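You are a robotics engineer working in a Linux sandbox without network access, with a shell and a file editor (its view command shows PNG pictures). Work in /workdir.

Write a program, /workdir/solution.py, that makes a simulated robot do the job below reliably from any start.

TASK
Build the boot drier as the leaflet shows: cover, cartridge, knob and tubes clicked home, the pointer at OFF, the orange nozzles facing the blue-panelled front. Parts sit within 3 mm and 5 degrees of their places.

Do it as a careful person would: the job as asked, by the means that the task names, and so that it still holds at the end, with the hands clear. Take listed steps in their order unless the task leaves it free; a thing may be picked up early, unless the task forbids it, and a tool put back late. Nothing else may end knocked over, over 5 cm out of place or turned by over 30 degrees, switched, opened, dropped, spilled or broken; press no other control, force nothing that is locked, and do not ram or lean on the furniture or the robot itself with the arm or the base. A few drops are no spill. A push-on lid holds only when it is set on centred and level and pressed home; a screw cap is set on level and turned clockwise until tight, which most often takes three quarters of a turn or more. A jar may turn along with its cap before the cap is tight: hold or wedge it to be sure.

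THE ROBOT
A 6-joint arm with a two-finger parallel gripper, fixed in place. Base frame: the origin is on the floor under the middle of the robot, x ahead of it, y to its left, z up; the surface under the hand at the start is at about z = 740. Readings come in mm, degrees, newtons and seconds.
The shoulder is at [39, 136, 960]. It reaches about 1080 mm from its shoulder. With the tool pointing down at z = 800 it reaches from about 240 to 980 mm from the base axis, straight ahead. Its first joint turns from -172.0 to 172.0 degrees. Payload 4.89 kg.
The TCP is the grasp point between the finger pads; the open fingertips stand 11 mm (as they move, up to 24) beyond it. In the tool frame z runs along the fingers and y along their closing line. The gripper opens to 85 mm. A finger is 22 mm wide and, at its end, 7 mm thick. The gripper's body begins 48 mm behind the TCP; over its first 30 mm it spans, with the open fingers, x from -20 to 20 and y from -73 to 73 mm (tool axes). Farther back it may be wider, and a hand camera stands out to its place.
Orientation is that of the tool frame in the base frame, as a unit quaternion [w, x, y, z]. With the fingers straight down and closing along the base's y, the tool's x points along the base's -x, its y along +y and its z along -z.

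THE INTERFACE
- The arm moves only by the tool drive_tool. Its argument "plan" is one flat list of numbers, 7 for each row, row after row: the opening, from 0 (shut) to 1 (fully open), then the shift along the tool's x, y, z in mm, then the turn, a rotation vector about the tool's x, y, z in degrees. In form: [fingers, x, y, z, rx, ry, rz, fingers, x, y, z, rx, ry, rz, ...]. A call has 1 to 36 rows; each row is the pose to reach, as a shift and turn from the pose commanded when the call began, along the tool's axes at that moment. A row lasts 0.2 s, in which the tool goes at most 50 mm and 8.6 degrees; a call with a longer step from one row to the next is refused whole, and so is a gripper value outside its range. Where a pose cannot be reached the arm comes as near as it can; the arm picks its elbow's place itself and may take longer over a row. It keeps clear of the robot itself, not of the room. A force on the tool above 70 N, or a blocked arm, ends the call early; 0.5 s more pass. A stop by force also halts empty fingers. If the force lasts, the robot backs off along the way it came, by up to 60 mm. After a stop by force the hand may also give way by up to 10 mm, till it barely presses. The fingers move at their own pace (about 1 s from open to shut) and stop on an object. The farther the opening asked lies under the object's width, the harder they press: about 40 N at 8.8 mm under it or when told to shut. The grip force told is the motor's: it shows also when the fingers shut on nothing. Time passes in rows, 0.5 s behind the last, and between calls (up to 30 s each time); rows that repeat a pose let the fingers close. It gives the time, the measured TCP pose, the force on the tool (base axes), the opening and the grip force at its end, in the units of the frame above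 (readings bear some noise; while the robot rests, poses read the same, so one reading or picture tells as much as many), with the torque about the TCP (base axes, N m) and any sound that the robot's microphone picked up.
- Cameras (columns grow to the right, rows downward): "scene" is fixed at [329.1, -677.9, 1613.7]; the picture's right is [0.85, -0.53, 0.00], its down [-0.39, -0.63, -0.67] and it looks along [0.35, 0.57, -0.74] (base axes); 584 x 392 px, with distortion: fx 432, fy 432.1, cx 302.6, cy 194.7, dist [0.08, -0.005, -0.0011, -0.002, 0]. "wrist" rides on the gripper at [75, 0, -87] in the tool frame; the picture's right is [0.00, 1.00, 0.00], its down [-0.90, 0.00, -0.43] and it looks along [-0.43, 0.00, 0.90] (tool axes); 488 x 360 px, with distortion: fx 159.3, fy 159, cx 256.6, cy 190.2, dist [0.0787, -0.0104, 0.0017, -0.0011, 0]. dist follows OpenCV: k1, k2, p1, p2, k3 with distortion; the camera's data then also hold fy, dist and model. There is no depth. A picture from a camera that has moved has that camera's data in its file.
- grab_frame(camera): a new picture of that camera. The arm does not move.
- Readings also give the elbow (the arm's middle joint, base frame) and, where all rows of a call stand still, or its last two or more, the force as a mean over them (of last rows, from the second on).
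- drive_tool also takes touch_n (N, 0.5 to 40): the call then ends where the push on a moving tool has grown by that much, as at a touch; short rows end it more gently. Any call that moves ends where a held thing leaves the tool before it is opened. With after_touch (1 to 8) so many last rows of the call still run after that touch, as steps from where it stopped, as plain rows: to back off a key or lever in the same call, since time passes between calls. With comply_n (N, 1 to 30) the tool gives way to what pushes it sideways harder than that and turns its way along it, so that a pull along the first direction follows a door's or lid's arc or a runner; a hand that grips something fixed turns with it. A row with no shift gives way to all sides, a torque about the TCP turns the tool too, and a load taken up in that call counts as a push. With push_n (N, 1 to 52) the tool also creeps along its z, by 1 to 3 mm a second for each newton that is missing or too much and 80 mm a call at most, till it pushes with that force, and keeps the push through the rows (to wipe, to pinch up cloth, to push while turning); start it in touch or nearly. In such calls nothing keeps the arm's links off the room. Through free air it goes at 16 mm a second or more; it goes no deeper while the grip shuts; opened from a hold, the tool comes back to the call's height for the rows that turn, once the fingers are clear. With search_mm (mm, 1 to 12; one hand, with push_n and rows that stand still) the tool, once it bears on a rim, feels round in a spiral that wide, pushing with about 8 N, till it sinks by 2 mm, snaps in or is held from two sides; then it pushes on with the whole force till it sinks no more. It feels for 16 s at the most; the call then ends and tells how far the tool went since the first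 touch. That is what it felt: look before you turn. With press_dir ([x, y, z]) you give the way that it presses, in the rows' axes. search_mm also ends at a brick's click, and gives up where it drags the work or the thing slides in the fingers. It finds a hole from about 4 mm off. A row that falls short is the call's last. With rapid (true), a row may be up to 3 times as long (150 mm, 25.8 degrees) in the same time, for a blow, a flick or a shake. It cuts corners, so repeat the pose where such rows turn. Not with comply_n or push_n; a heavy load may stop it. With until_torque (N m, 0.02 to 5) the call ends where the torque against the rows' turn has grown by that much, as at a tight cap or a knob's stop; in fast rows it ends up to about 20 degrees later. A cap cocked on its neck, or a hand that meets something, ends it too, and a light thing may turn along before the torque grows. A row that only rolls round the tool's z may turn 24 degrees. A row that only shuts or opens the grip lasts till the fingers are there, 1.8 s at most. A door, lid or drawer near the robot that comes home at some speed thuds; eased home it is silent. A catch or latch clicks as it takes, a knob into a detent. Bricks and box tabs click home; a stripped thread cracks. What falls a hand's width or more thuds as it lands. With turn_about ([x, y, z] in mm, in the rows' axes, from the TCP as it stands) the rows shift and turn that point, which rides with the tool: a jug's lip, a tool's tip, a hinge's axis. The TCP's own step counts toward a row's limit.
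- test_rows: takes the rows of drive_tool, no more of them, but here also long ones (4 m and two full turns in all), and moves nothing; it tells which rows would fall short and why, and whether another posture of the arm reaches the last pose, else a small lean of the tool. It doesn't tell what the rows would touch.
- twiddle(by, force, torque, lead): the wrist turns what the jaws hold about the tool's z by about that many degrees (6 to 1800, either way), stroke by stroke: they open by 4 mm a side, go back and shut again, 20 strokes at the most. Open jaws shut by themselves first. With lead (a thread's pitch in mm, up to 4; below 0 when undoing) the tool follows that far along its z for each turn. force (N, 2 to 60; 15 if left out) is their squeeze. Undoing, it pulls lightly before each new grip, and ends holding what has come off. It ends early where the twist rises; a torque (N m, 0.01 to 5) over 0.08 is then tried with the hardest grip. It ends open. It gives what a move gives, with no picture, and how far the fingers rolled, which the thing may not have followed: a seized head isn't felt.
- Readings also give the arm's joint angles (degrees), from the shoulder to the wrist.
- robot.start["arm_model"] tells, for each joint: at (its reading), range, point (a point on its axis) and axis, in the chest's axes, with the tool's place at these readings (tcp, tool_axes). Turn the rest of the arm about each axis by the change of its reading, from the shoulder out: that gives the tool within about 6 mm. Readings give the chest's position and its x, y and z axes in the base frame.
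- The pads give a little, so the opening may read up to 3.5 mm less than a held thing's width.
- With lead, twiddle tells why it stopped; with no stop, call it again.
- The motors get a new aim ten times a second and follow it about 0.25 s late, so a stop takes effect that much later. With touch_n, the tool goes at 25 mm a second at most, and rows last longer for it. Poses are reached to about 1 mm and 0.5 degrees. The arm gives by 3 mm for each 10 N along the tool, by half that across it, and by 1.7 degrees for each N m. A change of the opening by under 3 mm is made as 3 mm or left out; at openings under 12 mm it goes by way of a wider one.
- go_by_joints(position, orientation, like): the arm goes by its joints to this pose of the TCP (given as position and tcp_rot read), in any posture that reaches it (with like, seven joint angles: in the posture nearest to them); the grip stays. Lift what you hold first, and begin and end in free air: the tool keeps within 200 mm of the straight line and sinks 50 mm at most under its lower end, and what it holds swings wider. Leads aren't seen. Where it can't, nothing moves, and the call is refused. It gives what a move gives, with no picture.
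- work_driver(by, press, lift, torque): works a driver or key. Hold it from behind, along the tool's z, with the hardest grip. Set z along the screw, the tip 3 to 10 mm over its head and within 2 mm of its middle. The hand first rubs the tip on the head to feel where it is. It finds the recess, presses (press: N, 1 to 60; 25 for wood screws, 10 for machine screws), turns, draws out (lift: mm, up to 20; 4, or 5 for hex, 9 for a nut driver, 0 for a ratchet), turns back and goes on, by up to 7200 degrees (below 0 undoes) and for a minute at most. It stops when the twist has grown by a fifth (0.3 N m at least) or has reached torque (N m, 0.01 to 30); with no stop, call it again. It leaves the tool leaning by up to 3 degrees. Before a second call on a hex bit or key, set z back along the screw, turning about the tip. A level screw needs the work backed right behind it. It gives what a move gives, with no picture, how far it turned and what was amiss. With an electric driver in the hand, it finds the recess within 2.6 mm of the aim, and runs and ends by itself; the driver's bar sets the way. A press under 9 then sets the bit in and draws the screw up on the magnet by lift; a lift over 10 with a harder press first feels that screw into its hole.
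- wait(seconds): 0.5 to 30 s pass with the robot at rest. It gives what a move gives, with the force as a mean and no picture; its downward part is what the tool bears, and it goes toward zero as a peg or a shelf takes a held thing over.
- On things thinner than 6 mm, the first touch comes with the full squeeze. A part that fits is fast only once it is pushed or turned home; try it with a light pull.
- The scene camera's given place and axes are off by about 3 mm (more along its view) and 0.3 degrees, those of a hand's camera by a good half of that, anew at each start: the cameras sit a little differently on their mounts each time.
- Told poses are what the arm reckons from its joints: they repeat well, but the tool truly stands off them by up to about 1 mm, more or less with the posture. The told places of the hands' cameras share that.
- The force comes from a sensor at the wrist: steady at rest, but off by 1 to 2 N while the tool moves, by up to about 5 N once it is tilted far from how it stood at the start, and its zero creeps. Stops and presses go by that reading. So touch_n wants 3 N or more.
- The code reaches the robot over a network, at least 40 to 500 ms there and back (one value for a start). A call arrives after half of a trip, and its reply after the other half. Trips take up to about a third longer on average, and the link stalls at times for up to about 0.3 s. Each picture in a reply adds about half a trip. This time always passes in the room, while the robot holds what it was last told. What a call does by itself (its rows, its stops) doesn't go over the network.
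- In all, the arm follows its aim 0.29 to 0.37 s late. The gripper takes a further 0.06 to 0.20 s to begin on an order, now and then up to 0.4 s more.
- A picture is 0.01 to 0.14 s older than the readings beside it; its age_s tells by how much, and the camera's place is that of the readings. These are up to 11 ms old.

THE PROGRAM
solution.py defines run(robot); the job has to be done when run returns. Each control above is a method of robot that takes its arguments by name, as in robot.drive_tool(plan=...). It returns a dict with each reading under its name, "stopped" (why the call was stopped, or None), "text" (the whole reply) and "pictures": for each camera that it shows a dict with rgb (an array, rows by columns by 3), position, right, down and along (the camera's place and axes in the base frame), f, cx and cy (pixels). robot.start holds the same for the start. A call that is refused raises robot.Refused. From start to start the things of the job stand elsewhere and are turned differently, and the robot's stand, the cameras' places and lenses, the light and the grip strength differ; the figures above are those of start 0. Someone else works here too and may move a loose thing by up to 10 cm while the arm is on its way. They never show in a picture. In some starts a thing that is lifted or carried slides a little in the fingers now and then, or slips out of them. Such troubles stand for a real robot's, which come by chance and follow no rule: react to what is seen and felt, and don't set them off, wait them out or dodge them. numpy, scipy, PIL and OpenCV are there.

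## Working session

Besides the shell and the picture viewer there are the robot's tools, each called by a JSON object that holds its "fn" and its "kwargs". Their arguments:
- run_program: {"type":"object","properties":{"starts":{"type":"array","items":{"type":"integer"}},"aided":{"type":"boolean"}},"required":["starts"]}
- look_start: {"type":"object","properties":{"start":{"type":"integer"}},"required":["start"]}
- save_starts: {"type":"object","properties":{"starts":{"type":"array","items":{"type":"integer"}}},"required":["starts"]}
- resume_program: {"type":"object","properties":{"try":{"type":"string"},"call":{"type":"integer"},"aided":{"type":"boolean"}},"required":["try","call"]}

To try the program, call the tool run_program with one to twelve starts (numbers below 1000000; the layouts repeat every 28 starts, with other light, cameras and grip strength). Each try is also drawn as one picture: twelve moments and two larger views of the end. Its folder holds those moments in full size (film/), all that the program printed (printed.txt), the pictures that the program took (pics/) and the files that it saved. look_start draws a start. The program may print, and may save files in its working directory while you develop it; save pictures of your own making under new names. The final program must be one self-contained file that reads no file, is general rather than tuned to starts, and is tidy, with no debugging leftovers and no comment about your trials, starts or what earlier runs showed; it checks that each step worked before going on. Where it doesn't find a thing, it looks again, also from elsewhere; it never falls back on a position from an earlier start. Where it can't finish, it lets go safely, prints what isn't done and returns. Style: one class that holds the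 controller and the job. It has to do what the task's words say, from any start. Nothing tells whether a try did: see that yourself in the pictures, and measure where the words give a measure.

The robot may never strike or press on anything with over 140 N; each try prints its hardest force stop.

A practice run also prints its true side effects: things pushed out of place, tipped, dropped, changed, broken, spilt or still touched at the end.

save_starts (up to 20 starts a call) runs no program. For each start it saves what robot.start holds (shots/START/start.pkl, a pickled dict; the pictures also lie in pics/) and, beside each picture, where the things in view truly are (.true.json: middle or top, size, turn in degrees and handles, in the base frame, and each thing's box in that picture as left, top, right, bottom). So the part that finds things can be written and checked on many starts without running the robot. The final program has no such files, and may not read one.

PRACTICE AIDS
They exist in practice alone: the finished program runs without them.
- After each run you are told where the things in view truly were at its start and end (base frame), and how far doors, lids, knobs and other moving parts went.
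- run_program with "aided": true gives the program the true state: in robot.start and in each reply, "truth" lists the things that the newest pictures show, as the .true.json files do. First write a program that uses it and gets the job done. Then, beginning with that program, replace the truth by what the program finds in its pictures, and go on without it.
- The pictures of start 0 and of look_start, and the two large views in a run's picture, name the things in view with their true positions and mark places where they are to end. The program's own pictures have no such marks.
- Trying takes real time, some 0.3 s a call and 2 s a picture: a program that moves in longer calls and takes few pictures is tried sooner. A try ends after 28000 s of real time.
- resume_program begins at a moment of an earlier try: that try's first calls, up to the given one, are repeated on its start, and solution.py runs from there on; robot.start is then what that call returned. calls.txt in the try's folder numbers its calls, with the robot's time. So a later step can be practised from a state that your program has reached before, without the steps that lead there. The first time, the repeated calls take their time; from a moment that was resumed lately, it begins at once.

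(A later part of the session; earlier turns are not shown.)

{"fn": "run_program", "kwargs": {"starts": [40], "aided": true}}

```text
start 40: the program ran to its end; ended at 5 s after 5 calls; force stops 0; side effects: none; picture: runs/023_start40/film.png
truly, at the start (base frame, mm): blower unit middle [470.0, -477.0, 783.0], turned -127.0 degrees; orange boot nozzle middle [775.0, -337.0, 788.0], turned -132.0 degrees; orange boot nozzle middle [349.0, -758.0, 788.0], turned -135.0 degrees; yellow glove cap middle [421.0, -203.0, 767.0], turned 148.0 degrees; yellow glove cap middle [326.0, -857.0, 767.0], turned 36.0 degrees; air filter middle [160.0, -725.0, 751.0], turned -113.0 degrees; long tube middle [843.0, -398.0, 822.0], turned -132.0 degrees; long tube middle [414.0, -823.0, 822.0], turned -135.0 degrees; short tube middle [794.0, -453.0, 792.0], turned -132.0 degrees; short tube middle [467.0, -771.0, 792.0], turned -135.0 degrees; blue filter cover middle [642.0, -291.0, 762.0], turned -90.0 degrees; green scent cartridge middle [339.0, -654.0, 763.0], turned -128.0 degrees; timer knob middle [307.0, -612.0, 758.0], turned -135.0 degrees; handle board middle [127.0, -806.0, 813.0], turned -45.0 degrees; long green panel middle [99.0, -834.0, 769.0], turned -45.0 degrees; long green panel middle [71.0, -863.0, 769.0], turned -45.0 degrees
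truly, at the end (base frame, mm): blower unit middle [470.0, -477.0, 783.0], turned -127.0 degrees; orange boot nozzle middle [775.0, -337.0, 788.0], turned -132.0 degrees; orange boot nozzle middle [349.0, -758.0, 788.0], turned -135.0 degrees; yellow glove cap middle [421.0, -203.0, 767.0], turned 148.0 degrees; yellow glove cap middle [326.0, -857.0, 767.0], turned 36.0 degrees; air filter middle [160.0, -725.0, 751.0], turned -113.0 degrees; long tube middle [843.0, -398.0, 822.0], turned -132.0 degrees; long tube middle [414.0, -823.0, 822.0], turned -135.0 degrees; short tube middle [794.0, -453.0, 792.0], turned -132.0 degrees; short tube middle [467.0, -771.0, 792.0], turned -135.0 degrees; blue filter cover middle [642.0, -291.0, 762.0], turned -90.0 degrees; green scent cartridge middle [339.0, -654.0, 763.0], turned -128.0 degrees; timer knob middle [307.0, -612.0, 758.0], turned -135.0 degrees; handle board middle [127.0, -806.0, 813.0], turned -45.0 degrees
[-115, 2, 95, 21, 32, 107] 3 every row is in reach
[-116, 2, 95, 23, 40, 123] 4 would fall short: row 4 (row 4: the arm would meet the robot's body; short by 7.0 mm and 6.0 degrees; no clear posture reaches the last pose from here; it does with the tool turned by [-7.0, 11.0, -7.0] degrees about the base axes)
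[-116, 31, 122, 23, 40, 123] 4 would fall short: row 3, 4 (row 3: the arm would meet the robot's body; short by 51.0 mm and 10.0 degrees; no clear posture reaches the last pose from here; it does with the tool turned by [8.0, 10.0, 8.0] degrees about the base axes)
None | time: 5.1
position: [135.1, -503.9, 1121.0]
tcp_rot: [0.354, 0.032, 0.934, 0.02]
wrist_force: [-1.3, 0.8, -0.1]
wrist_torque: [-0.1, -0.07, -0.05]
width: 85.1
gripper_force: 0.0
joint angles: [-114.6, 1.9, 0.0, 94.9, 75.7, 53.4, -117.8]
elbow: [60.1, -15.9, 1384.9]
out of reach, approached as far as the arm can: row 10 (row 10: the arm would meet the robot's body; short by 8.0 mm and 5.0 degrees)
joints allow a turn about the tool's z of: [0.0, -50.0]
chest position: [-0.1, -0.1, 960.1]
chest ax ['stopped', 'text', 'time', 'position', 'tcp_rot', 'wrist_force', 'wrist_torque', 'width', 'gripper_force', 'joint angles', 'elbow', 'out of reach, approached as far as the arm can', "joints allow a turn about the tool's z of", 'chest position', 'chest axes', 'truth', 'pictures']
['at', 'range', 'point', 'axis', 'slides', 'tcp', 'tool_axes']
```

```bash
cd /workdir && ls && wc -l src/*.py && cat build.sh
```

```text
base.py
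build.sh
dev.py
dims.py
e1.py
edit.py
lg.sh
lib.py
mkresume.py
mont.py
pics
runs
shots
sol.py
solution.py
src
start0
t1.py
t10.py
t11.py
t12.py
t13.py
t14.py
t15.py
t16.py
t17.py
t18.py
t19.py
t2.py
t20.py
t21.py
t22.py
t23.py
t24.py
t25.py
t26.py
t27.py
t28.py
t3.py
t30.py
t31.py
t32.py
t33.py
t34.py
t35.py
t36.py
t37.py
t38.py
t39.py
t4.py
t40.py
t41.py
t42.py
t43.py
t5.py
t6.py
t7.py
t8.py
t9.py
tmp
tr.sh
  260 src/1_shapes.py
  513 src/2_vision.py
   83 src/3_arm.py
  718 src/4_job.py
  126 src/9_debug.py
 1700 total
#!/bin/bash
# ./build.sh [final]  -> solution.py (with the debug layer unless final) and sol.py (never with it)
cd /workdir && cat src/[0-8]_*.py > sol.py && if [ "$1" = final ]; then cp sol.py solution.py; else cat sol.py src/9_debug.py > solution.py; fi
```

```bash
cd /workdir && cat src/1_shapes.py
```

```text
"""Builds the boot drier: filter, cover, cartridge, knob, long tubes, nozzles, short tubes, caps.

Everything is found in the hand camera's pictures by fitting the parts' known shapes to them.
Lengths are in mm, angles in degrees, poses are 4 x 4 matrices in the robot's base frame.
"""
from types import SimpleNamespace as Record

import cv2
import numpy as np
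from scipy import ndimage
from scipy.spatial import cKDTree
from scipy.spatial.transform import Rotation

X, Y, Z = np.eye(3)


# ---------------------------------------------------------------- poses and solids

def shift(*offset):
    pose = np.eye(4)
    pose[:3, 3] = np.hstack(offset)
    return pose


def turn(vector):
    pose = np.eye(4)
    pose[:3, :3] = cv2.Rodrigues(np.radians(np.asarray(vector, float)))[0]
    return pose


def inverse(pose):
    return np.linalg.inv(pose)


def carry(pose, points):
    return np.asarray(points) @ pose[:3, :3].T + pose[:3, 3]


def rotation_of(pose):
    return Rotation.from_matrix(pose[..., :3, :3]).as_rotvec(degrees=True)


def angle_between(a, b):
    return np.degrees(np.arccos(np.clip(np.dot(a, b) / np.linalg.norm(a) / np.linalg.norm(b), -1, 1)))


def heading(vector):
    return np.degrees(np.arctan2(vector[1], vector[0]))


def wrap(angle):
    return (angle + 180) % 360 - 180


def ring(radius, z, x=0.0, y=0.0):
    a = np.arange(40) * np.pi / 20
    return np.c_[x + radius * np.cos(a), y + radius * np.sin(a), np.full(len(a), z)]


def oblong(length, width, z, x=0.0, y=0.0):
    return np.array([[x + i * length / 2, y + j * width / 2, z] for i in (-1, 1) for j in (-1, 1)])


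def drum(radius, z0, z1, x=0.0, y=0.0):
    return Record(pose=shift(x, y, (z0 + z1) / 2), half=np.array([radius, (z1 - z0) / 2]))


def block(length, width, z0, z1, x=0.0, y=0.0):
    return Record(pose=shift(x, y, (z0 + z1) / 2), half=np.array([length, width, z1 - z0]) / 2)


def placed(solids, pose):
    return [Record(pose=pose @ s.pose, half=s.half) for s in solids]


def distance_to(solids, points):
    """Signed distance from each point to the nearest of the solids."""
    points = np.asarray(points, float)
    flat = points.reshape(-1, 3)
    nearest = np.full(len(flat), 1e3)
    for solid in solids:
        q = (flat - solid.pose[:3, 3]) @ solid.pose[:3, :3]
        if len(solid.half) == 2:
            q = np.c_[np.hypot(q[:, 0], q[:, 1]), q[:, 2]]
        q = (np.abs(q) - solid.half).T
        nearest = np.minimum(nearest, np.sqrt((np.maximum(q, 0) ** 2).sum(0)) + np.minimum(q.max(0), 0))
    return nearest.reshape(points.shape[:-1])


# ---------------------------------------------------------------- the hand

OPEN = 85.0
PLAY = 16.0


def fingertip(opening):
    """How far the fingertips stand beyond the TCP."""
    return min(57.15 * np.sqrt(1 - ((opening / 2 - 5) / 57.15) ** 2) - 31.9, 24.2)


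def hand_outline(opening):
    """Convex pieces that cover what the hand's camera sees of the hand."""
    y, z = opening / 2, fingertip(opening)
    pad = [(y, z), (y + 8, z), (y, z - 40), (y + 15, z - 40), (y + 14, z - 18)]
    follower = [(y, z - 37), (y + 15, z - 36), (y + 27, z - 42), (y + 40, z - 75), (y, z - 55)]
    link = [(y - 1, z - 46), (y + 14, z - 42), (y + 42, z - 72), (y + 42, -95), (5, -95), (5, -80)]
    pieces = [np.array([(x, side * b, c) for b, c in profile for x in (-half, half)], float)
              for profile, half in ((pad, 11.5), (follower, 14), (link, 20)) for side in (-1, 1)]
    return pieces + [np.vstack([oblong(60, 76, -58), oblong(78, 80, -95)])]


def hand_balls(opening):
    """Balls (x, y, z, radius) that fill the hand and wrist; the finger pads come first."""
    y, z = min(opening, OPEN) / 2, fingertip(min(opening, OPEN))
    balls = [(x, side * (y + 3.5), z - depth, 3.5)
             for depth in (3.5, 12, 22, 32) for x in (-8, 0, 8) for side in (-1, 1)]
    for side in (-1, 1):
        for x in (-7, 7):
            balls += [(x, side * (y + 7.5), z - 22, 6), (x, side * (y + 9), z - 34, 7),
                      (x, side * (y + 20), z - 49, 10), (x, side * (y + 26), z - 66, 10)]
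        for x in (-12, 12):
            balls += [(x, side * (12.7 + k * (y - 5)), -81 + k * (z + 32), 8) for k in (0.3, 0.65, 1)]
        balls += [(0, side * (y / 2 + 32), -76, 21), (0, side * 24, -86, 24)]
    balls += [(0, 0, depth, 40) for depth in (-100, -135, -165, -200)] + [(0, 0, -74, 24)]
    balls += [(0, 0, -245, 52), (0, 0, -280, 48), (-44, 0, -95, 17), (-44, 0, -120, 17),
              (55, 0, -122, 14), (82, -12, -102, 22), (82, 12, -102, 22)]
    return np.array(balls, float)


PAD_BALLS = 24


# ---------------------------------------------------------------- the kit

ALL_ROUND = range(0, 360, 15)


def outline(pieces, colour):
    """The edge of a thing of this colour that is made of these convex pieces."""
    return Record(hulls=[np.vstack(p) for p in pieces], window=False, colour=colour, sign=0, facing=None, sunk=-1.0)


def mark(hulls, sign, facing=Z):
    """The edge of a dark (sign 1) or bright (sign -1) patch that faces one way, seen through all of the hulls."""
    return Record(hulls=hulls, window=True, colour=None, sign=sign, facing=facing, sunk=-1.0)


def grips(centres, width, reaches, spins=(0,), flat=np.eye(4), worth=0.0):
    """Grips that close along y through the centres and come from any side round that line."""
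    leans = [0, 10, 20, 30, 38, 45, 52, 60, 75, 90, 105, 120, 135, 150, 165]
    return [Record(pose=shift(centre) @ flat @ turn(Z * spin) @ turn(Y * (180 + lean))
                   @ shift(0, 0, reach - fingertip(width)),
                   width=width, cost=worth + 1.5 * i + 0.5 * (reaches[0] - reach))
            for i, centre in enumerate(centres) for reach in reaches for spin in spins
            for lean in leans + [180] + [-a for a in leans[1:]]]


def tips_down(opening):
    """Tool poses in which the fingertips bear on the origin from above."""
    return np.array([turn(Z * spin) @ turn(Y * (180 + lean)) @ shift(10 * np.sign(lean), 0, -fingertip(opening))
                     for spin in ALL_ROUND for lean in (0, 10, -10, 20, -20, 30, -30)])


def shape(name, colour, pieces, solids, holds, rests, spins, marks=(), clicks=False, press_width=0.0, top=None,
          flip=None):
    points = np.vstack([np.vstack(p) for p in pieces])
    low, high = points.min(0), points.max(0)
    grid = np.mgrid[[slice(a - 15, b + 15, 3) for a, b in zip(low, high)]].reshape(3, -1).T
    grid = np.random.default_rng(0).permutation(grid)
    depth = distance_to(solids, grid)
    core = grid[(depth < -3) & (depth > -9)][:70]
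    usable = [g for g in holds if distance_to(solids, carry(g.pose, hand_balls(g.width)[PAD_BALLS:, :3])).min() > 4
              and distance_to(solids, carry(g.pose, hand_balls(g.width + PLAY)[:PAD_BALLS, :3])).min() > 6]
    if flip is None:
        flip = shift(0, 0, high[2]) @ turn(Y * 180)
    return Record(name=name, colour=colour, points=points, solids=solids, height=high[2], core=core, flip=flip,
                  middle=(low + high) / 2, shell=grid[(depth > 7) & (depth < 14)][:110], grips=usable,
                  features=[outline(pieces, colour), *marks], rests=[turn(r) for r in rests],
                  symmetries=np.array([turn(Z * a) for a in np.arange(spins) * 360 / spins]),
                  clicks=clicks, presses=shift(0, 0, top or high[2]) @ tips_down(press_width), press_width=press_width)


ROUND_RESTS = ([0, 0, 0], [0, 90, 0], [0, 180, 0])
BOX_RESTS = ([0, 0, 0], [0, 180, 0], [0, 90, 0], [90, 0, 0])


def tube_shape(name, length):
    neck = length - 18
    pieces = [[ring(18.9, 0), ring(18.9, neck)], [ring(15.7, neck), ring(15.7, length - 1.2), ring(14.5, length)]]
    return shape(name, "dark", pieces,
                 [drum(19, 0, neck), drum(16, neck, length)],
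                 grips([Z * (neck - 11), Z * (length / 2 - 10), Z * 12], 38, (11,)), ROUND_RESTS, 24,
                 [mark([ring(13.1, length)], 1), mark([ring(13.1, 0)], 1, -Z)], clicks=True, press_width=22.0)


def nozzle_shape():
    stations = [(20.2, 0, 0, 0), (20.2, 0, 31, 5), (20, -6.5, 45, 30), (17.7, -19, 56.2, 54), (12.8, -51.7, 67.7, 74)]
    rings = [carry(shift(0, y, z) @ turn(X * a), ring(r, 0)) for r, y, z, a in stations]
    solids = []
    for (r0, y0, z0, _), (r1, y1, z1, _) in zip(stations, stations[1:]):
        pose = shift(0, y0, z0) @ turn(X * np.degrees(np.arctan2(y0 - y1, z1 - z0)))
        solids += placed([drum((r0 + r1) / 2, -4 * (z0 > 0), np.hypot(y1 - y0, z1 - z0))], pose)
    mouth = shift(0, *stations[-1][1:3]) @ turn(X * stations[-1][3])
    holds = (grips([Z * 32, Z * 20], 41, (10,), (90, 270)) + grips([Z * 9], 41, (9,), (0, 180), worth=4.0)
             + grips([(0, -35, 61.8)], 37, (9,), (0, 90, 180, 270), turn(X * 70), worth=12.0))
    openings = [mark([carry(mouth, ring(10.8, 0))], 1, mouth[:3, 2]), mark([ring(16.3, 0)], 1, -Z)]
    chord = mouth[:3, 3] / np.linalg.norm(mouth[:3, 3])
    return shape("nozzle", "orange", list(zip(rings, rings[1:])), solids, holds, ([0, 0, 0], [0, 90, 0], [0, -90, 0]),
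                 1, openings, top=70.0, flip=shift(mouth[:3, 3]) @ turn(180 * np.cross(X, chord)))


def box_grips(length, width, height, level, reaches):
    ends = [[0, 0, level], [0, 0, height / 2]] + [[s * (length / 2 - 14), 0, height / 2] for s in (-1, 1)]
    holds = grips(ends, width, reaches, (0, 180))
    holds += grips([[0, s * (width / 2 - 14), height / 2] for s in (-1, 1)], height, reaches[:1], (0, 180),
                   turn(X * 90), worth=4.0)
    if length < OPEN - 10:
        holds += grips(ends[:2], length, reaches, (90, 270), worth=3.0)
    return holds


FILTER = shape("filter", "white", [[oblong(71.6, 43.6, 0), oblong(71.2, 43.2, 22)]], [block(72, 44, 0, 22)],
               box_grips(72, 44, 22, 14, (8, 4)), BOX_RESTS, 2,
               [mark([oblong(71, 43, 22)], 0), mark([oblong(71, 43, 0)], 0, -Z)])
COVER = shape("cover", "blue", [[oblong(86, 58, 0), oblong(86, 58, 28)]], [block(86, 58, 0, 28)],
              box_grips(86, 58, 28, 18, (10,)), BOX_RESTS, 2,
              [mark([oblong(3.5, 38, 28, x)], 1) for x in (-30, 0, 30)], clicks=True)
CARTRIDGE = shape("cartridge", "green", [[ring(14, 0), ring(14, 34)], [ring(16, 34), ring(16, 44), ring(14, 46)]],
                  [drum(14, 0, 34), drum(16, 34, 46)],
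                  grips([Z * 40], 32, (16, 8)) + grips([Z * 14], 28, (10, 6), worth=5.0),
                  ([0, 0, 0], [0, 87, 0], [0, 180, 0]), 24, clicks=True)
KNOB = shape("knob", "dark", [[ring(17.8, 0), ring(17.8, 18.8)]], [drum(18, 0, 20)],
             grips([Z * 11], 36, (7, 2), ALL_ROUND), ROUND_RESTS, 1,
             [mark([oblong(3.3, 15.5, 21.1, 0, 9.75)], -1)], clicks=True, top=20.0)
CAP = shape("cap", "yellow", [[ring(20.4, 0), ring(20.4, 39.6), ring(18.2, 47), ring(13.5, 53), ring(9, 55)]],
            [drum(20.5, 0, 44), drum(15, 44, 55)], grips([Z * 29, Z * 12], 41, (11,)), ROUND_RESTS, 24)
LONG_TUBE = tube_shape("long tube", 148)
SHORT_TUBE = tube_shape("short tube", 88)
NOZZLE = nozzle_shape()

# The blower unit's frame: the origin lies on the table under its middle, y points to its back.
DECK = 66.0
BOARD = 8.0
TRAY, SCENT_SOCKET, SHAFT = (0, 45), (-36, -45), (36, -45)
REAR_SOCKETS = ((-105, 52), (105, 52))
FRONT_SOCKETS = ((-112, -50), (112, -50))
UNIT_SOLIDS = ([block(300, 186, 0, DECK), block(80, 52, DECK, 80, *TRAY), drum(18.5, DECK, 80, *SCENT_SOCKET),
                drum(3, DECK, 79, *SHAFT)] + [drum(24.5, DECK, 86, *s) for s in REAR_SOCKETS + FRONT_SOCKETS])
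DECK_EDGE = mark([oblong(297.5, 181.5, DECK)], 0)
OPENINGS = {s: mark([ring(19.1, DECK, *s), ring(19.3, 84.7, *s)], 1) for s in REAR_SOCKETS + FRONT_SOCKETS}
OPENINGS[TRAY] = mark([oblong(72.8, 44.8, DECK, *TRAY), oblong(73, 45, 78.7, *TRAY)], 1)
OPENINGS[SCENT_SOCKET] = mark([ring(14.2, 78.8, *SCENT_SOCKET)], 1)

# The leaflet's steps: the part, where it goes, the height of its foot there, how deep it is plugged in,
# and how far it is left to slide down by itself because its seat has no room for the fingers.
STEPS = [Record(kind=kind, pose=shift(*place, level), depth=depth, slide=slide) for kind, places, level, depth, slide in (
    (FILTER, [TRAY], DECK, 14, 9), (COVER, [TRAY], DECK, 14, 0), (CARTRIDGE, [SCENT_SOCKET], DECK, 14, 0),
    (KNOB, [SHAFT], DECK, 14, 0), (LONG_TUBE, REAR_SOCKETS, DECK, 20, 0), (NOZZLE, REAR_SOCKETS, DECK + 130, 18, 0),
    (SHORT_TUBE, FRONT_SOCKETS, DECK, 20, 0), (CAP, FRONT_SOCKETS, DECK + 70, 18, 0)) for place in places]
FIRST_TALL_STEP = STEPS[4]
```

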